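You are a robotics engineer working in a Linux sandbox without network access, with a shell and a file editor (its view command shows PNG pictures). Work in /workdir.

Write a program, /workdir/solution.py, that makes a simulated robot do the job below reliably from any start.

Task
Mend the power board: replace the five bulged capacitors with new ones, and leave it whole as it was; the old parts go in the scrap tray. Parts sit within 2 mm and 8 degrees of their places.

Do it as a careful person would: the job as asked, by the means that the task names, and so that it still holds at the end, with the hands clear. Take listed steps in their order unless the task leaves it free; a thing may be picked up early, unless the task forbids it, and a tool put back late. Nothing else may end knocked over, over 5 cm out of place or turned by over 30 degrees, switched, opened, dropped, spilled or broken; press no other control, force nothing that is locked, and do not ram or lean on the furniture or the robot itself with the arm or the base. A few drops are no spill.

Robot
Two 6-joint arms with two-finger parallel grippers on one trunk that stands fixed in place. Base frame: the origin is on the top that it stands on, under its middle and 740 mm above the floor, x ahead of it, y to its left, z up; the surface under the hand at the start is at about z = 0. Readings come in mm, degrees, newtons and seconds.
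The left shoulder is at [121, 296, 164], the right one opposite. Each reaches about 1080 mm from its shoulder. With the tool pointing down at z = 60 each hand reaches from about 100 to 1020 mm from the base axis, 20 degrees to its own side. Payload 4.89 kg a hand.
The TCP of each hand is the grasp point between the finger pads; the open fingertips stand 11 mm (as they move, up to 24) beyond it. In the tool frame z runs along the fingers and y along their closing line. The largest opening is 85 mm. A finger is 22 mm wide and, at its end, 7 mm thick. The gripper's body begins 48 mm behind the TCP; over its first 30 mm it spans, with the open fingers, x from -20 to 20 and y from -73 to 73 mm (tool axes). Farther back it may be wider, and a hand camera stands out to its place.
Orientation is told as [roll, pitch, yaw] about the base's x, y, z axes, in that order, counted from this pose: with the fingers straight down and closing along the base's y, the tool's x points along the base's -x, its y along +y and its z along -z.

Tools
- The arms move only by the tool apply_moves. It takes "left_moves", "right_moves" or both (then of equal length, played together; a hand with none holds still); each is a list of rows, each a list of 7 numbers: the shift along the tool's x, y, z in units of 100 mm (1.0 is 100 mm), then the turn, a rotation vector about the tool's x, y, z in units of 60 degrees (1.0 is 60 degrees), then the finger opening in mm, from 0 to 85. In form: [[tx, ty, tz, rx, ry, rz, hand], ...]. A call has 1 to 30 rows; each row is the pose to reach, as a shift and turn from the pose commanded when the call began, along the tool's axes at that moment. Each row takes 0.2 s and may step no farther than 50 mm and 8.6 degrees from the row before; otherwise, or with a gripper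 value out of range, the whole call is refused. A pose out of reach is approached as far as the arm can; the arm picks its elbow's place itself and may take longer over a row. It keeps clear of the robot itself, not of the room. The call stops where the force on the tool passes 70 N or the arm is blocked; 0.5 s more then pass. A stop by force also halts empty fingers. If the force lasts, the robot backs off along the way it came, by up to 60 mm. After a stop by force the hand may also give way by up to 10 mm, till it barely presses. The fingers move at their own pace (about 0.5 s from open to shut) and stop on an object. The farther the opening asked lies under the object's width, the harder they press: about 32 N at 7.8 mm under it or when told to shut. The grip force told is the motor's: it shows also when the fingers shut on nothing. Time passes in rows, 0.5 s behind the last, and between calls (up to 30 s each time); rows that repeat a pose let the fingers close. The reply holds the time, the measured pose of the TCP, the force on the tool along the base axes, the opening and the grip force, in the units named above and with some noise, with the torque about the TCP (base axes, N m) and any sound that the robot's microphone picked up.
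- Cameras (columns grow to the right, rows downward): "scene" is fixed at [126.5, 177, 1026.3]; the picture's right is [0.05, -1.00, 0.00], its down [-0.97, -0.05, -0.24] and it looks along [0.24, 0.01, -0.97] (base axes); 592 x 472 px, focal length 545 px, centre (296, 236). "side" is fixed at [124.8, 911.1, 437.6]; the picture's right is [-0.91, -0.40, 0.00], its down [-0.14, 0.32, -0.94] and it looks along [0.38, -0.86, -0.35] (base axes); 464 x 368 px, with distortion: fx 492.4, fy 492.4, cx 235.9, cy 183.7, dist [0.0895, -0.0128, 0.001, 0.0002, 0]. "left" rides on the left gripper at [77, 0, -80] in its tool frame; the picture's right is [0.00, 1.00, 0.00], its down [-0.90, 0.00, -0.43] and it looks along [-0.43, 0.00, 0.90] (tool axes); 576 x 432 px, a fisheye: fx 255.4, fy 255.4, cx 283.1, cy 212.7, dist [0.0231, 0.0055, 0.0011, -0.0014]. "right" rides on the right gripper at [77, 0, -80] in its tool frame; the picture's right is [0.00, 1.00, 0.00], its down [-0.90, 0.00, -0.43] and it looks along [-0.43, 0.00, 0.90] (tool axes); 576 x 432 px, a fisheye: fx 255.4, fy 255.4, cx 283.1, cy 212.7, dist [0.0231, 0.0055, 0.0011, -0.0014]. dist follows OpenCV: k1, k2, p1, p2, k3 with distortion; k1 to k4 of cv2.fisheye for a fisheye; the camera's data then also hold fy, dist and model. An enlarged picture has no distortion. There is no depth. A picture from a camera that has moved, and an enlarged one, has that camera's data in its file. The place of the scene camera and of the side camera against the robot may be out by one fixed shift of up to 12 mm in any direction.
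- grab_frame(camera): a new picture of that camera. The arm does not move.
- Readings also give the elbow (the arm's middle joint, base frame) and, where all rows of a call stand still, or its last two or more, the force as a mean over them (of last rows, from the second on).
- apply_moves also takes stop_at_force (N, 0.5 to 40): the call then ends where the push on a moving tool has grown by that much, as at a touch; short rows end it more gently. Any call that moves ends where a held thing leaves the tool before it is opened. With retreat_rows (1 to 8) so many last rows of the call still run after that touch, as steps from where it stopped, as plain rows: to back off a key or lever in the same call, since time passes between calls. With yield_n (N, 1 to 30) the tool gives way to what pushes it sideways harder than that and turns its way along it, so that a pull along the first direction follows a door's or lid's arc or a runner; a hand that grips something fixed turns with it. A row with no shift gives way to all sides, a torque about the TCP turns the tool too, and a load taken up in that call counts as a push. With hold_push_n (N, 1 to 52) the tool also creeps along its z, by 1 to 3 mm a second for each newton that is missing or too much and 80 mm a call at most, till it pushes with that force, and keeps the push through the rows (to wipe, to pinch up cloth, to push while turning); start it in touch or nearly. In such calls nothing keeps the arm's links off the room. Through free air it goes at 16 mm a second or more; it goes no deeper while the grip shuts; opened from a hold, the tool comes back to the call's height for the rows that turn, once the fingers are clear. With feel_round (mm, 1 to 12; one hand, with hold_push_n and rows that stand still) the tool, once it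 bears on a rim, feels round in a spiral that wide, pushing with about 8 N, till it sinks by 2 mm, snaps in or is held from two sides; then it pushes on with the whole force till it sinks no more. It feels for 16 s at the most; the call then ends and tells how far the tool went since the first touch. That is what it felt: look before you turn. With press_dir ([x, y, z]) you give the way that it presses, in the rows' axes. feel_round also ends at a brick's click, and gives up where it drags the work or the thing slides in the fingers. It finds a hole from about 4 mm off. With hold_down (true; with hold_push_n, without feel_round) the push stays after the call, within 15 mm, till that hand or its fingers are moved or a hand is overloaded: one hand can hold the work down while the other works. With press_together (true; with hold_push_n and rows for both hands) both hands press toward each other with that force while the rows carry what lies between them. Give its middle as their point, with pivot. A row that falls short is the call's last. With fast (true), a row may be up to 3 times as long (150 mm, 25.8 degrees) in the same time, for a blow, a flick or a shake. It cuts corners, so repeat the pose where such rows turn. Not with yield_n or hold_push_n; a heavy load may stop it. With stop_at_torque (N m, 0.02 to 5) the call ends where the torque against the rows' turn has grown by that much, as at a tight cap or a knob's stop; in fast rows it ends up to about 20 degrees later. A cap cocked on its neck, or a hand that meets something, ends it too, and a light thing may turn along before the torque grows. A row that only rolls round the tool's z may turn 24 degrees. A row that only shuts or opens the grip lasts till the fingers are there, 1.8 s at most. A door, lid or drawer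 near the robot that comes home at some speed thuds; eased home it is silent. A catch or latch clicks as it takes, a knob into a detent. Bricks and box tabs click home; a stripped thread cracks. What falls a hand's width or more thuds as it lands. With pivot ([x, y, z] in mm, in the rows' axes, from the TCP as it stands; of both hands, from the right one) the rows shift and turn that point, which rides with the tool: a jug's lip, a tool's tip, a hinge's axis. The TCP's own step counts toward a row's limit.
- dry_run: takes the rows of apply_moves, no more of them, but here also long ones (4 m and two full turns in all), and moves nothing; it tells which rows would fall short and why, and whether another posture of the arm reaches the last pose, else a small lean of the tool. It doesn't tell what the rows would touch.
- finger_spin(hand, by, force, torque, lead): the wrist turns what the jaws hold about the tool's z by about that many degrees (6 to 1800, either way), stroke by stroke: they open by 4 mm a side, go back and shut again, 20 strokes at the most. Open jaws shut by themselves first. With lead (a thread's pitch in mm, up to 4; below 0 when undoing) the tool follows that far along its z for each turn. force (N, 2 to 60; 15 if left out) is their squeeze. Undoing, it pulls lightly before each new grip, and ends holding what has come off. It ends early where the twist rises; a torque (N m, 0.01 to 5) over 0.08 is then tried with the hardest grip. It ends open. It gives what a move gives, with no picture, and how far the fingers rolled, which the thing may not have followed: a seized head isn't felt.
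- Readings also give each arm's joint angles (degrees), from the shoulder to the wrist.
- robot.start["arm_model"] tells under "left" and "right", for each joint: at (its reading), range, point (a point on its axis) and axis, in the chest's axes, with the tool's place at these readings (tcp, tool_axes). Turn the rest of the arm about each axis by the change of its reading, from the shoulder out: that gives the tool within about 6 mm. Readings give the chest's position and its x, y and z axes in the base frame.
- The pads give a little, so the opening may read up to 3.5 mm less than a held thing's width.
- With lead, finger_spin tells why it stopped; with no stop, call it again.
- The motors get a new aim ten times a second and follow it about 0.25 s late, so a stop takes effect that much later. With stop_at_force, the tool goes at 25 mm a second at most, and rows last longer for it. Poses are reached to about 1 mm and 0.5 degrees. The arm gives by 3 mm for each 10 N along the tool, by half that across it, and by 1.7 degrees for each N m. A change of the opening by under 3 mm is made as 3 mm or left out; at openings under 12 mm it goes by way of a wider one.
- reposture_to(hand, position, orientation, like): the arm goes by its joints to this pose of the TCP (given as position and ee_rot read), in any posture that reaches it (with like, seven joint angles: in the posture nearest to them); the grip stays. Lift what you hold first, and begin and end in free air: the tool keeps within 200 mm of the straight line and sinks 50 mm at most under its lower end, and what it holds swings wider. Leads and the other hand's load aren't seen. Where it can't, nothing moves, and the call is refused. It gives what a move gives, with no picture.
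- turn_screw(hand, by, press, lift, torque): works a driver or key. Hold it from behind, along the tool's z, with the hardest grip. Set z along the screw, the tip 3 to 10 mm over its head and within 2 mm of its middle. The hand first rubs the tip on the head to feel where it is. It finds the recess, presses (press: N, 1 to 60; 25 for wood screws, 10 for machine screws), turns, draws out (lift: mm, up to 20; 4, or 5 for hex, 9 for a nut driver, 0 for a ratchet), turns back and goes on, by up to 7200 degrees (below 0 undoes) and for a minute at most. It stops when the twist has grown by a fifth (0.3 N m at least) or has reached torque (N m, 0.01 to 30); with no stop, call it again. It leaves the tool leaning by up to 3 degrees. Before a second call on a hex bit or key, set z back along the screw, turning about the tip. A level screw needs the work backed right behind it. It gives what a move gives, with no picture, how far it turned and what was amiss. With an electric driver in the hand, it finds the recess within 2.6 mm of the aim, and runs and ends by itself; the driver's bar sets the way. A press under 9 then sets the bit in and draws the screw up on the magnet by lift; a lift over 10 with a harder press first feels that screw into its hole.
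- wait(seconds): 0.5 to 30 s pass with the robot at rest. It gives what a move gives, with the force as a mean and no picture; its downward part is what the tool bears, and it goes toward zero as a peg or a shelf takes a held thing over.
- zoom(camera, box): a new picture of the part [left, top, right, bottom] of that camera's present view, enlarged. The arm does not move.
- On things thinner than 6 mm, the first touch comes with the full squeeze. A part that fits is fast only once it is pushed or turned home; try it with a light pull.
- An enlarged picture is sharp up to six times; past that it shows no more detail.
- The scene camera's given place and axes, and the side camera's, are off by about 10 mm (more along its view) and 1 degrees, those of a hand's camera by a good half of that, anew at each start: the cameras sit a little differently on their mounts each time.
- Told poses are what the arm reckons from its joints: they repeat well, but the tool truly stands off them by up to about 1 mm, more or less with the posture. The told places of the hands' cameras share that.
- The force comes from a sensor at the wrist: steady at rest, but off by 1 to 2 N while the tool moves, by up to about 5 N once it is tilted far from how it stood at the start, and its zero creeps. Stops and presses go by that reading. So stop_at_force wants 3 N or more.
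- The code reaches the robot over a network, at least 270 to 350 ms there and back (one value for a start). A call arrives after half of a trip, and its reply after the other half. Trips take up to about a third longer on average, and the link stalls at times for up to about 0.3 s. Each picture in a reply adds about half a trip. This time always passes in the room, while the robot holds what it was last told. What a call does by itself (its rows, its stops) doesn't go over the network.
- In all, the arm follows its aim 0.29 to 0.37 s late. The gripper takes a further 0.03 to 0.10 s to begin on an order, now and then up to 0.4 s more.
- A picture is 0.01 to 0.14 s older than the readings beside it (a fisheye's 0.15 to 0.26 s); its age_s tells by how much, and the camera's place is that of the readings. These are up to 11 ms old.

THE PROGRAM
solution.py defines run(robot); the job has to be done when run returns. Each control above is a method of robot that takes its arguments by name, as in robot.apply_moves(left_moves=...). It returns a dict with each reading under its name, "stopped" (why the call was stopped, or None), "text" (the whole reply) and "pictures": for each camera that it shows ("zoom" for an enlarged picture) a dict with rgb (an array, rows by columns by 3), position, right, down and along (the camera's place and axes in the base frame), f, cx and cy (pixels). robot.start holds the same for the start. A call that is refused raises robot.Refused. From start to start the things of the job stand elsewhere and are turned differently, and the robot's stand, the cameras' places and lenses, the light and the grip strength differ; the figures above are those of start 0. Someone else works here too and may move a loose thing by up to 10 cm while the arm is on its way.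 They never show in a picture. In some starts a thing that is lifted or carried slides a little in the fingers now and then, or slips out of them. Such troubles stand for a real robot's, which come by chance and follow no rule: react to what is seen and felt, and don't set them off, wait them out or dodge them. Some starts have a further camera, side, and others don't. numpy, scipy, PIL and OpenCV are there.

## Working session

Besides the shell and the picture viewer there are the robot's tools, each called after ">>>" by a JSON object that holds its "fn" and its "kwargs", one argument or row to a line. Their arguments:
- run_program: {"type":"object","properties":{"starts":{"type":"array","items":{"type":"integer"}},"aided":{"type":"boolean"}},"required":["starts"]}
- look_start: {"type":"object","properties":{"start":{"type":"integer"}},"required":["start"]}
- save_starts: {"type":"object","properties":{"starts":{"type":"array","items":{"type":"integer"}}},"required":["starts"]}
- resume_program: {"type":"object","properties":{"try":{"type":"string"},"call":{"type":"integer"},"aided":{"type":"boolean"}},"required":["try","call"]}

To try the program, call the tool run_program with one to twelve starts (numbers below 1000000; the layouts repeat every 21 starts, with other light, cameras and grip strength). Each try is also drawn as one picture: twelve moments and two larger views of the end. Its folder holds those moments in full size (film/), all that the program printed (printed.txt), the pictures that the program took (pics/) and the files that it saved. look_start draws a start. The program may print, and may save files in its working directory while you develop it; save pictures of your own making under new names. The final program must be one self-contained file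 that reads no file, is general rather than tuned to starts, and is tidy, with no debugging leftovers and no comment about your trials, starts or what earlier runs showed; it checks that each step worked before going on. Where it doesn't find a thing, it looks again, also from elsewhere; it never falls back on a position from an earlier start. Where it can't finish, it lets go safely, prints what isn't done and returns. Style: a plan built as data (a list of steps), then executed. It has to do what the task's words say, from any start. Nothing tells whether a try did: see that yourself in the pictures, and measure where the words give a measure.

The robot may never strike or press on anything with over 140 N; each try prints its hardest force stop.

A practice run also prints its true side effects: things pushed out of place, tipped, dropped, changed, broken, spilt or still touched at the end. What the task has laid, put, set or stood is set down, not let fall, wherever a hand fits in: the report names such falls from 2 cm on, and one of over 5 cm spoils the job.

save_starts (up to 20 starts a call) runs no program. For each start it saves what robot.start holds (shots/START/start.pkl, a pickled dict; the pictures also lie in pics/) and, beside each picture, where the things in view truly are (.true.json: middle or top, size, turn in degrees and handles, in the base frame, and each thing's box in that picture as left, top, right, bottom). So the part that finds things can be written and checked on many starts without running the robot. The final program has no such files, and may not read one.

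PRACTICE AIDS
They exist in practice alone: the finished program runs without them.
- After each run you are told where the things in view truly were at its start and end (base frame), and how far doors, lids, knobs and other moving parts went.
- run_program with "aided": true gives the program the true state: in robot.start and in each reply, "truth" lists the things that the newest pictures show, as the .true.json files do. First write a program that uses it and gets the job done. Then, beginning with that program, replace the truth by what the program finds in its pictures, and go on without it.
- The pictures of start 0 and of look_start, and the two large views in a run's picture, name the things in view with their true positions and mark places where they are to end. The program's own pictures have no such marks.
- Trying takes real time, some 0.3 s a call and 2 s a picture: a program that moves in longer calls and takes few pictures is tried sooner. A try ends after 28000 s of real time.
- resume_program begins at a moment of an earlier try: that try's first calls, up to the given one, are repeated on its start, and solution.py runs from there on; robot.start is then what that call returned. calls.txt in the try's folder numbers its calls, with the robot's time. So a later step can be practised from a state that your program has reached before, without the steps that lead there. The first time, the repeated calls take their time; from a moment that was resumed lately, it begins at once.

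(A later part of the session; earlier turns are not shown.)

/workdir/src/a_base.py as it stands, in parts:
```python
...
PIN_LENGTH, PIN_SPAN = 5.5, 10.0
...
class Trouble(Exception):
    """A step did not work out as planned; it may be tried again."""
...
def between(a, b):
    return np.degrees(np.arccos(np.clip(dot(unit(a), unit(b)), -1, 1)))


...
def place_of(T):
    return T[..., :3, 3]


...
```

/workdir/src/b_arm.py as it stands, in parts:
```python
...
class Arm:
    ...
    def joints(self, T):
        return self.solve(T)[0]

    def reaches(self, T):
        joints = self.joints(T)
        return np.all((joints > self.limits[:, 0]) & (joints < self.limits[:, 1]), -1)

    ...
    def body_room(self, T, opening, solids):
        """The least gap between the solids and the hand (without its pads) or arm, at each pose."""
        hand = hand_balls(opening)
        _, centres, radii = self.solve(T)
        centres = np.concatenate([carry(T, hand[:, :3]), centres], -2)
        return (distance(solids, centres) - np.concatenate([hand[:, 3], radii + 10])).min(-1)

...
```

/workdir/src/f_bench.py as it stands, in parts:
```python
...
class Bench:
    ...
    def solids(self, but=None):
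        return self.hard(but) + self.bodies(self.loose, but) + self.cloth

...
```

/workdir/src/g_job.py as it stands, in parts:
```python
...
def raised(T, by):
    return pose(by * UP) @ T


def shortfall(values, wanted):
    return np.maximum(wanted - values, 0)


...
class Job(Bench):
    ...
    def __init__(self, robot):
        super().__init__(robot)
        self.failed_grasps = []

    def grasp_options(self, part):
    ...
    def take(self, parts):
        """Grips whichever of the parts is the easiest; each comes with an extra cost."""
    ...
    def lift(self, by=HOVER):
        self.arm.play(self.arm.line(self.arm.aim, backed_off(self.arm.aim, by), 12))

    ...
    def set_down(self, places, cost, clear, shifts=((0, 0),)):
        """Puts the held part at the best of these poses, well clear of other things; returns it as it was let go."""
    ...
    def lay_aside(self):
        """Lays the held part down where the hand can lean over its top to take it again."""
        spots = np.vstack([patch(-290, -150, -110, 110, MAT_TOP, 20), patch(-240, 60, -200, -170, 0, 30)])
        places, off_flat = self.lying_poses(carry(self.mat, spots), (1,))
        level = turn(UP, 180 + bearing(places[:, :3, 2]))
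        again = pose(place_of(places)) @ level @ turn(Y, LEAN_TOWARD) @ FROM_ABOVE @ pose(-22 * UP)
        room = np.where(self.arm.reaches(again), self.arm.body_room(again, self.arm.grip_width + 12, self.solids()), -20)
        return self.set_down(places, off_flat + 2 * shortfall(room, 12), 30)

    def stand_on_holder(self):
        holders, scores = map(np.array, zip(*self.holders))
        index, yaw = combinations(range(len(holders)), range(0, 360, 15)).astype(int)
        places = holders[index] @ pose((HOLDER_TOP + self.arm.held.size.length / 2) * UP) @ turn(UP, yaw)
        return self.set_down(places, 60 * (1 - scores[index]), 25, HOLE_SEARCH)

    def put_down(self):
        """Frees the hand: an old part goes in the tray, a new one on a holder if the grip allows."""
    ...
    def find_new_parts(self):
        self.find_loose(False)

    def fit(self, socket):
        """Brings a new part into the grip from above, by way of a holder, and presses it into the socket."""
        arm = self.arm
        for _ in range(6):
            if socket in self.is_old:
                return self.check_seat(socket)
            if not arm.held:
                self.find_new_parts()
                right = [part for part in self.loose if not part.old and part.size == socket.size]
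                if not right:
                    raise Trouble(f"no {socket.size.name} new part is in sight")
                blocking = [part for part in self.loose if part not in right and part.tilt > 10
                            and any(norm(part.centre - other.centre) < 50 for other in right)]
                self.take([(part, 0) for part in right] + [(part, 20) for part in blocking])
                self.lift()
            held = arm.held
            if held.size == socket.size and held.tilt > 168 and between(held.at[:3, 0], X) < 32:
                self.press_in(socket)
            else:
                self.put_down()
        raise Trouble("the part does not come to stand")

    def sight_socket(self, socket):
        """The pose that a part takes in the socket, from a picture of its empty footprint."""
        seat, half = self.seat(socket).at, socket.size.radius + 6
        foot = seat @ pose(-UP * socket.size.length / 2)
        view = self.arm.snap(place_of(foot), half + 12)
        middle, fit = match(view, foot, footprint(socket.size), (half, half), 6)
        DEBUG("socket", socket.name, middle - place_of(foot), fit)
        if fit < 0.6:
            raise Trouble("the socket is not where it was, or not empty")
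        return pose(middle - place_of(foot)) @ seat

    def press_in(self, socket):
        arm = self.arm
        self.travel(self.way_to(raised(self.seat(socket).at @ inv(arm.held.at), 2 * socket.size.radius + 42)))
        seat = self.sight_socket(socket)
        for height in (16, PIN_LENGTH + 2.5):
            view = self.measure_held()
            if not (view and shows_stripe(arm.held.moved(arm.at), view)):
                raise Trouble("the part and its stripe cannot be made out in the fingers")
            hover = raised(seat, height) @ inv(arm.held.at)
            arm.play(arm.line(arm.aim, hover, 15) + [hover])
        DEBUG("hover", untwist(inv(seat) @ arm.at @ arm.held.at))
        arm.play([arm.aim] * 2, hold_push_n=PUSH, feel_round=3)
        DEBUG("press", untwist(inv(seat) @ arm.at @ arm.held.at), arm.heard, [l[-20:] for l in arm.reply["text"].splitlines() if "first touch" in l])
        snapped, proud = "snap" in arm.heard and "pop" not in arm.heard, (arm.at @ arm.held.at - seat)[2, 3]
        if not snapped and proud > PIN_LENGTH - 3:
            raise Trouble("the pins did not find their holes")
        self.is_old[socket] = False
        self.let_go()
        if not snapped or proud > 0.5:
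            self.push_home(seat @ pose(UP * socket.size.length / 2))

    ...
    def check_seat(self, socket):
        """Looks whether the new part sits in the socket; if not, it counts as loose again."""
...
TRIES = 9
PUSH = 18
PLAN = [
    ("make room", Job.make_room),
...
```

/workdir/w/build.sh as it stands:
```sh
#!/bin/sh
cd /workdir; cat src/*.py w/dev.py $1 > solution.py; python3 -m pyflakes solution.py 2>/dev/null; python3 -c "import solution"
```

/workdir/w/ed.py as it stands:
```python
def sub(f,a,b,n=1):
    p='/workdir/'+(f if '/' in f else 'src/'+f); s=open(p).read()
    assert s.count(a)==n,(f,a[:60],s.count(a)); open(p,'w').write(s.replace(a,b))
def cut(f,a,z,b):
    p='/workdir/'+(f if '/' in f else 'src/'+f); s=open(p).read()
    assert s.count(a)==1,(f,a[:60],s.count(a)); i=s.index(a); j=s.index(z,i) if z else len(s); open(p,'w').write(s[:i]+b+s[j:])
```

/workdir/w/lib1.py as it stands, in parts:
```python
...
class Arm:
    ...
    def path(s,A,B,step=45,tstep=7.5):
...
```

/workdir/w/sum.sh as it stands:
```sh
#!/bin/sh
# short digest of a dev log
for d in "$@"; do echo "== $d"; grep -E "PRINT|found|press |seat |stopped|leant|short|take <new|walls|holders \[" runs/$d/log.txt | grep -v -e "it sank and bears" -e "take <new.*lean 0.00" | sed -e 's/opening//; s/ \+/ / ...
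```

>>> {"fn": "run_program", "kwargs": {
  "starts": [16,14],
  "aided": true
}}

```text
start 16: the program ran to its end; ended at 804 s after 426 calls; force stops 0; side effects: none; picture: runs/019_start16/film.png
truly, at the start (base frame, mm): new capacitor middle [415.0, 119.0, 26.0], turned -177.0 degrees; new capacitor middle [426.0, 192.0, 19.0], turned 173.0 degrees; new capacitor middle [247.0, 108.0, 15.0], turned -95.0 degrees; new capacitor middle [257.0, 138.0, 18.0], turned -122.0 degrees; new capacitor middle [296.0, 105.0, 15.0], turned 15.0 degrees; bulged capacitor middle [382.0, -92.0, 35.0], turned -90.0 degrees; bulged capacitor middle [322.0, -92.0, 35.0], turned -90.0 degrees; bulged capacitor middle [390.0, -152.0, 30.0], turned -90.0 degrees; bulged capacitor middle [342.0, -152.0, 30.0], turned -90.0 degrees; bulged capacitor middle [312.0, -198.0, 30.0], turned -90.0 degrees; scrap top [350.0, -336.0, 8.0], turned -90.0 degrees; recap leaflet middle [620.0, -19.0, 133.0], turned -89.0 degrees; power board middle [350.0, -114.0, 37.0], turned -90.0 degrees; recap kit mat middle [350.0, -114.0, 6.0], turned -90.0 degrees; scrap tray middle [350.0, -336.0, 17.0], turned -90.0 degrees
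truly, at the end (base frame, mm): new capacitor middle [382.0, -92.0, 35.0], turned -90.0 degrees; new capacitor middle [322.0, -92.0, 35.0], turned -90.0 degrees; new capacitor middle [390.0, -152.0, 30.0], turned -90.0 degrees; new capacitor middle [343.0, -152.0, 30.0], turned -90.0 degrees; new capacitor middle [313.0, -198.0, 30.0], turned -90.0 degrees; bulged capacitor middle [290.0, -372.0, 23.0], turned -31.0 degrees; bulged capacitor middle [351.0, -308.0, 23.0], turned -91.0 degrees; bulged capacitor middle [315.0, -339.0, 19.0], turned -120.0 degrees; bulged capacitor middle [401.0, -335.0, 19.0], turned -120.0 degrees; bulged capacitor middle [360.0, -359.0, 19.0], turned 180.0 degrees; scrap top [350.0, -336.0, 8.0], turned -90.0 degrees; power board middle [350.0, -114.0, 37.0], turned -90.0 degrees; recap kit mat middle [350.0, -114.0, 6.0], turned -90.0 degrees; recap leaflet middle [620.0, -19.0, 133.0], turned -89.0 degrees; microfibre cloth middle [335.0, 362.0, 15.0], its own corners [[419.0, 330.0, 9.0], [357.0, 385.0, 1.0], [215.0, 410.0, 1.0], [356.0, 259.0, 1.0]], 26% lying open
fit a new C3: a part is not where it was
fit a new C4: the pins did not find their holes
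fit a new C5: the pins did not find their holes
All five capacitors are replaced.
END clock 803.8 cpu 70 calls 426 pics 99

start 14: the program ran to its end; ended at 1083 s after 616 calls; force stops 0; side effects: none; picture: runs/019_start14/film.png
truly, at the start (base frame, mm): new capacitor middle [374.0, 193.0, 19.0], turned -63.0 degrees; new capacitor middle [314.0, 330.0, 15.0], turned 179.0 degrees; new capacitor middle [516.0, 252.0, 11.0], turned -86.0 degrees; new capacitor middle [284.0, 328.0, 11.0], turned -179.0 degrees; new capacitor middle [246.0, 214.0, 15.0], turned 91.0 degrees; bulged capacitor middle [382.0, 8.0, 35.0], turned -90.0 degrees; bulged capacitor middle [322.0, 8.0, 35.0], turned -90.0 degrees; bulged capacitor middle [390.0, -52.0, 30.0], turned -90.0 degrees; bulged capacitor middle [342.0, -52.0, 30.0], turned -90.0 degrees; bulged capacitor middle [312.0, -98.0, 30.0], turned -90.0 degrees; scrap top [350.0, -236.0, 8.0], turned -90.0 degrees; recap leaflet middle [634.0, -19.0, 133.0], turned -90.0 degrees; power board middle [350.0, -14.0, 37.0], turned -90.0 degrees; recap kit mat middle [350.0, -14.0, 6.0], turned -90.0 degrees; microfibre cloth middle [335.0, 462.0, 15.0], its own corners [[419.0, 430.0, 9.0], [357.0, 485.0, 1.0], [215.0, 510.0, 1.0], [357.0, 359.0, 1.0]], 26% lying open; scrap tray middle [350.0, -236.0, 17.0], turned -90.0 degrees
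truly, at the end (base frame, mm): new capacitor middle [382.0, 9.0, 35.0], turned -90.0 degrees; new capacitor middle [322.0, 9.0, 35.0], turned -90.0 degrees; new capacitor middle [312.0, -97.0, 30.0], turned -90.0 degrees; new capacitor middle [342.0, -52.0, 30.0], turned -90.0 degrees; new capacitor middle [390.0, -52.0, 30.0], turned -90.0 degrees; bulged capacitor middle [396.0, -197.0, 23.0], turned 1.0 degrees; bulged capacitor middle [349.0, -257.0, 23.0], turned 0.0 degrees; bulged capacitor middle [400.0, -256.0, 19.0], turned 1.0 degrees; bulged capacitor middle [350.0, -208.0, 19.0], turned -179.0 degrees; bulged capacitor middle [304.0, -233.0, 19.0], turned -120.0 degrees; scrap top [350.0, -236.0, 8.0], turned -90.0 degrees; power board middle [350.0, -14.0, 37.0], turned -90.0 degrees; recap kit mat middle [350.0, -14.0, 6.0], turned -90.0 degrees; recap leaflet middle [634.0, -19.0, 133.0], turned -90.0 degrees; scrap tray middle [350.0, -236.0, 17.0], turned -90.0 degrees
fit a new C2: the pins did not find their holes
fit a new C2: the pins did not find their holes
fit a new C4: the pins did not find their holes
fit a new C4: the pins did not find their holes
fit a new C5: the part does not come to stand
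All five capacitors are replaced.
END clock 1082.6 cpu 98 calls 616 pics 152
```

```bash
cd /workdir; sh w/sum.sh 019_start16 019_start14 | grep -v -e found -e holders
```

```text
== 019_start16
[ 15 c7 p0] walls 740.00 -724.00
[ 33 c19 p4] walls 732.00 -724.00
[ 132 c76 p19] stopped: force
[ 228 c127 p28] stopped: force
[ 278 c160 p38] take <new large [413.7 121.6 25.2] tilt 90.2 hd 93 sc 0.97> cost 36.80 42.00 slant 35.19 lean 55.00 roll 0.00 refused 0
[ 342 c186 p45] press [-1.76 -0.29 2.39 -1.04 -1. -2.3 ] [': [-0.4, -2.4, -1.9]']
[ 353 c192 p45] press lid True -0.62 [-5.8, 2.7, 30.1]
[ 358 c197 p46] seat C1 <new large [380.9 -93. 37.2] tilt 0.4 hd 87 sc 0.92> [-1.11 0.01 -0.28 -0.04 0.41 0.26] True
[ 358 c198 p46] take <new large [424.6 194.1 17.8] tilt 91.1 hd 84 sc 0.83> cost 34.33 42.00 slant 36.12 lean 55.00 roll 0.00 refused 0
[ 412 c224 p53] press [-1.3 -0.36 2.33 -0.99 -0.72 -2.11] [': [-0.5, -1.8, -1.9]']
[ 424 c230 p53] press lid True -0.88 [-5.0, 0.6, 31.7]
[ 430 c235 p54] seat C2 <new large [320.9 -93. 37.2] tilt 0.8 hd 96 sc 0.92> [-1.06 0.03 -0.35 -0.13 0.81 0.17] True
[ 430 c236 p54] take <new small [247.9 108. 14.7] tilt 90.1 hd 16 sc 0.86> cost 65.11 27.00 slant 19.92 lean 110.00 roll -0.00 refused 0
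[ 448 c246 p56] stopped: force
[ 453 c250 p57] take <new small [257.5 136.1 18.5] tilt 73.7 hd -33 sc 0.84> cost 40.33 34.00 slant 20.72 lean 55.00 roll -0.17 refused 0
[ 460 c252 p58] PRINT fit a new C3: a part is not where it was
[ 479 c266 p62] take <new small [240.4 56.6 14.7] tilt 89.9 hd -0 sc 0.92> cost 48.93 27.00 slant 34.91 lean 55.00 roll -0.00 refused 0
[ 547 c293 p69] press [ 0.58 -0.2 2.42 0.81 0.18 -0.31] ['ch: [0.1, 0.8, -1.5]']
[ 558 c299 p69] press lid True -0.58 [-2.5, -4.2, 30.2]
[ 564 c304 p70] seat C3 <new small [ 388.8 -152.1 32.1] tilt 1.9 hd 174 sc 0.93> [ 0.12 0.24 -0.4 0.22 1.98 -0.16] True
[ 564 c305 p70] take <new small [231.4 96. 14.8] tilt 90.4 hd -37 sc 0.85> cost 56.91 34.00 slant 0.36 lean 90.00 roll -0.00 refused 0
[ 587 c319 p73] take <new small [240.8 156.1 14. ] tilt 90.6 hd -29 sc 0.75> cost 43.45 34.00 slant 35.56 lean 55.00 roll 0.00 refused 0
[ 651 c346 p80] press [ 1.07 0.02 2.67 -0.47 0.77 0.1 ] [': [-0.9, -0.4, -1.7]']
[ 651 c346 p80] PRINT fit a new C4: the pins did not find their holes
[ 671 c354 p83] press [-0.77 -0.85 1.6 1.61 0.24 0.11] ['h: [-0.3, 1.1, -2.4]']
[ 682 c360 p83] press lid True -0.63 [-3.6, -1.6, 30.0]
[ 688 c365 p84] seat C4 <new small [ 341.6 -152.1 32.1] tilt 1.3 hd 176 sc 0.89> [-0.71 0.26 -0.4 0.12 1.34 -0.13] True
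[ 688 c366 p84] take <new small [292.1 104.6 14.8] tilt 90.4 hd -175 sc 0.72> cost 66.74 47.50 slant 0.43 lean 90.00 roll -0.01 refused 0
[ 712 c380 p87] take <new small [259.7 95.6 13.9] tilt 89.8 hd 150 sc 0.99> cost 43.55 34.00 slant 34.81 lean 55.00 roll -0.00 refused 0
[ 766 c406 p94] press [-0.79 0.54 4.03 -1.01 0.13 -0.04] [': [-0.1, -0.8, -0.4]']
[ 766 c406 p94] PRINT fit a new C5: the pins did not find their holes
[ 784 c414 p97] press [-0.39 0.37 2.38 -1.25 0.4 -0.01] ['h: [0.3, -0.9, -1.9]']
[ 795 c420 p97] press lid True -0.63 [-7.1, -2.3, 29.5]
[ 800 c425 p98] seat C5 <new small [ 312. -198.2 32.1] tilt 1.4 hd 174 sc 0.94> [-1.07 0.27 -0.43 0.17 1.44 -0.08] True
[ 804 c426 p98] PRINT All five capacitors are replaced.
[ 804 c426 p98] PRINT END clock 803.80 cpu 70 calls 426 pics 99
== 019_start14
[ 13 c7 p0] walls 732.00 -600.00
[ 31 c19 p4] walls 732.00 -624.00
[ 118 c77 p22] stopped: force
[ 177 c111 p28] stopped: force
[ 211 c129 p31] stopped: force
[ 246 c147 p34] stopped: force
[ 282 c171 p41] take <new large [375. 195.4 18.9] tilt 90.3 hd 27 sc 0.93> cost 47.60 42.00 slant 35.34 lean 55.00 roll -0.00 refused 0
[ 311 c182 p43] stopped: force
[ 314 c184 p43] stopped: force
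[ 318 c186 p43] stopped: force
[ 360 c203 p48] press [-0.65 -0.97 2.36 -1.59 -0. -0.46] ['h: [0.9, -0.9, -2.2]']
[ 371 c209 p48] press lid True -0.13 [-1.1, -3.5, 28.5]
[ 376 c214 p49] seat C1 <new large [381.1 9.4 37.2] tilt 1.0 hd 92 sc 0.89> [-0.03 0.27 -0.39 -0.04 1.02 -0.01] True
[ 376 c215 p49] take <new large [313.4 333.8 15.6] tilt 91.7 hd 89 sc 0.96> cost 67.11 57.50 slant 1.72 lean 90.00 roll -0.03 refused 0
[ 400 c229 p52] take <new large [459. 197.2 18.4] tilt 89.8 hd 61 sc 0.97> cost 38.70 42.00 slant 34.76 lean 55.00 roll -0.00 refused 0
[ 422 c239 p54] stopped: force
[ 454 c255 p59] press [-1.3 -1.66 4.06 1.14 -0.13 0.16] ['h: [1.2, -0.9, -0.2]']
[ 454 c255 p59] PRINT fit a new C2: the pins did not find their holes
[ 468 c263 p62] press [-1.37 -1.81 4.05 0.99 -0.05 0.17] ['h: [1.3, -1.4, -0.3]']
[ 468 c263 p62] PRINT fit a new C2: the pins did not find their holes
[ 474 c267 p63] walls 732.00 -624.00
[ 492 c279 p67] walls 732.00 -624.00
[ 599 c343 p88] press [ 0.35 -1.39 1.9 -0.64 1.26 -0.19] ['ch: [1.3, 1.3, -2.7]']
[ 610 c349 p88] press lid True -0.22 [-4.2, -5.2, 29.7]
[ 616 c354 p89] seat C2 <new large [320.9 9.7 37.7] tilt 1.2 hd 75 sc 0.94> [ 0.11 0.08 -0.32 0.31 1.28 0.08] True
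[ 616 c355 p89] take <new small [245.7 212.7 15.6] tilt 91.1 hd -69 sc 0.96> cost 50.88 27.00 slant 36.12 lean 55.00 roll -0.00 refused 0
[ 679 c382 p96] press [-0.37 -0.15 2.26 0.83 0.23 -0.14] ['h: [-0.1, 0.6, -1.7]']
[ 690 c388 p96] press lid True -0.53 [-6.1, -2.1, 32.0]
[ 695 c393 p97] seat C3 <new small [389.3 -50.7 32.6] tilt 1.4 hd 178 sc 0.93> [-0.65 -0.07 -0.36 0.12 1.44 -0.15] True
[ 695 c394 p97] take <new small [517.8 253.2 11. ] tilt 90.2 hd 4 sc 0.92> cost 55.50 34.00 slant 0.19 lean 90.00 roll 0.00 refused 0
[ 712 c404 p99] stopped: force
[ 718 c408 p100] take <new small [282.9 332.1 11.1] tilt 90.3 hd 90 sc 0.88> cost 55.34 34.00 slant 0.27 lean 90.00 roll 0.00 refused 1
[ 740 c422 p103] take <new small [241.5 239.9 14.1] tilt 90.4 hd 89 sc 0.75> cost 45.40 34.00 slant 35.37 lean 55.00 roll -0.00 refused 1
[ 761 c432 p105] stopped: force
[ 794 c448 p110] press [-0.23 0.49 4.22 -0.85 -0.22 0.17] ['h: [0.0, -0.8, -0.3]']
[ 794 c448 p110] PRINT fit a new C4: the pins did not find their holes
[ 810 c456 p113] press [-0.72 -0.29 2.57 1.18 0.58 -0.26] ['h: [-0.1, 1.0, -1.6]']
[ 810 c456 p113] PRINT fit a new C4: the pins did not find their holes
[ 814 c460 p114] walls 732.00 -624.00
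[ 833 c472 p118] walls 728.00 -624.00
[ 900 c509 p130] press [-0.14 0.72 2.26 -1.07 -0.24 0.02] ['h: [0.3, -0.7, -1.8]']
[ 910 c515 p130] press lid True -0.72 [-1.6, -4.3, 28.9]
[ 916 c520 p131] seat C4 <new small [341.2 -50.4 32.8] tilt 1.4 hd 173 sc 0.89> [-0.41 0.01 -0.39 0.26 1.43 -0.19] True
[ 916 c521 p131] take <new small [461. 197.9 15.7] tilt 90.3 hd 60 sc 0.93> cost 56.20 34.00 slant 0.32 lean 90.00 roll 0.00 refused 1
[ 938 c535 p134] take <new small [461.1 197.1 14.8] tilt 90.1 hd 60 sc 0.93> cost 58.32 34.00 slant 0.09 lean 90.00 roll 0.00 refused 1
[ 959 c549 p137] take <new small [459.6 197.9 14.6] tilt 89.6 hd 60 sc 0.93> cost 59.28 34.00 slant 0.39 lean 90.00 roll -0.00 refused 0
[ 979 c563 p140] take <new small [460.6 197.9 14.5] tilt 90.0 hd 60 sc 0.91> cost 59.66 34.00 slant 0.01 lean 90.00 roll 0.00 refused 1
[ 999 c577 p143] take <new small [459.8 198.6 14.6] tilt 89.5 hd 60 sc 0.91> cost 44.45 34.00 slant 34.52 lean 55.00 roll -0.00 refused 0
[ 1063 c604 p150] press [-0.44 -0.19 2.44 1. -0.05 -0.26] ['ch: [0.4, 0.7, -1.6]']
[ 1074 c610 p150] press lid True -0.75 [-5.0, -3.6, 29.0]
[ 1078 c612 p150] PRINT fit a new C5: the part does not come to stand
[ 1080 c615 p151] seat C5 <new small [311.6 -96.5 32.8] tilt 1.5 hd 170 sc 0.93> [-0.87 0.11 -0.38 0.35 1.47 -0.25] True
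[ 1083 c616 p151] PRINT All five capacitors are replaced.
[ 1083 c616 p151] PRINT END clock 1082.60 cpu 98 calls 616 pics 152
```

```bash
cd /workdir && python3 - <<'E'
import sys; sys.path.insert(0,'w')
from ed import *
sub('g_job.py','PUSH = 18\n','')
sub('g_job.py','hold_push_n=PUSH','hold_push_n=19')
sub('g_job.py','proud > PIN_LENGTH - 3:','proud > PIN_LENGTH - 2.3:')
sub('g_job.py',"        self.failed_grasps = []\n","        self.failed_grasps, self.used_spots = [], []\n")
cut('g_job.py','        room = np.where(self.arm.reaches(again)','    def stand_on_holder','''        cost = off_flat + 2 * shortfall(arm.body_room(again, arm.grip_width + 12, self.solids()), 12)
        cost += shortfall(arm.joints(raised(again, self.HOVER))[:, 2], 45)
        cost = np.where(arm.reaches(again) & arm.reaches(raised(again, self.HOVER)), cost, 90)
        cost += sum(6 * (norm(place_of(places) - spot, axis=1) < 30) for spot in self.used_spots)
        part = self.set_down(places, cost, 30)
        self.used_spots.append(part.centre)
        return part

''')
sub('g_job.py','''take it again."""
''','''take it again."""
        arm = self.arm
''')
cut('g_job.py','    def fit(self, socket):','    def sight_socket','''    def take_new_part(self, size):
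        """Takes a new part of this size, or another one that lies in its way."""
        self.find_new_parts()
        right = [part for part in self.loose if not part.old and part.size == size]
        if not right:
            raise Trouble(f"no {size.name} new part is in sight")
        blocking = [part for part in self.loose if part not in right and part.tilt > 10
                    and any(norm(part.centre - other.centre) < 50 for other in right)]
        self.take([(part, 0) for part in right] + [(part, 20) for part in blocking])
        self.lift()

    def fit(self, socket):
        """Brings a new part into the grip from above, by way of a holder, and presses it into the socket."""
        for _ in range(8):
            if socket in self.is_old:
                return self.check_seat(socket)
            if not self.arm.held:
                self.take_new_part(socket.size)
            held = self.arm.held
            if not held.old and held.size == socket.size and held.tilt > 168 and between(held.at[:3, 0], X) < 32:
                self.press_in(socket)
            else:
                self.put_down()
        raise Trouble("the part does not come to stand")

''')
E
sh w/build.sh
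```

```text
(no output)
```

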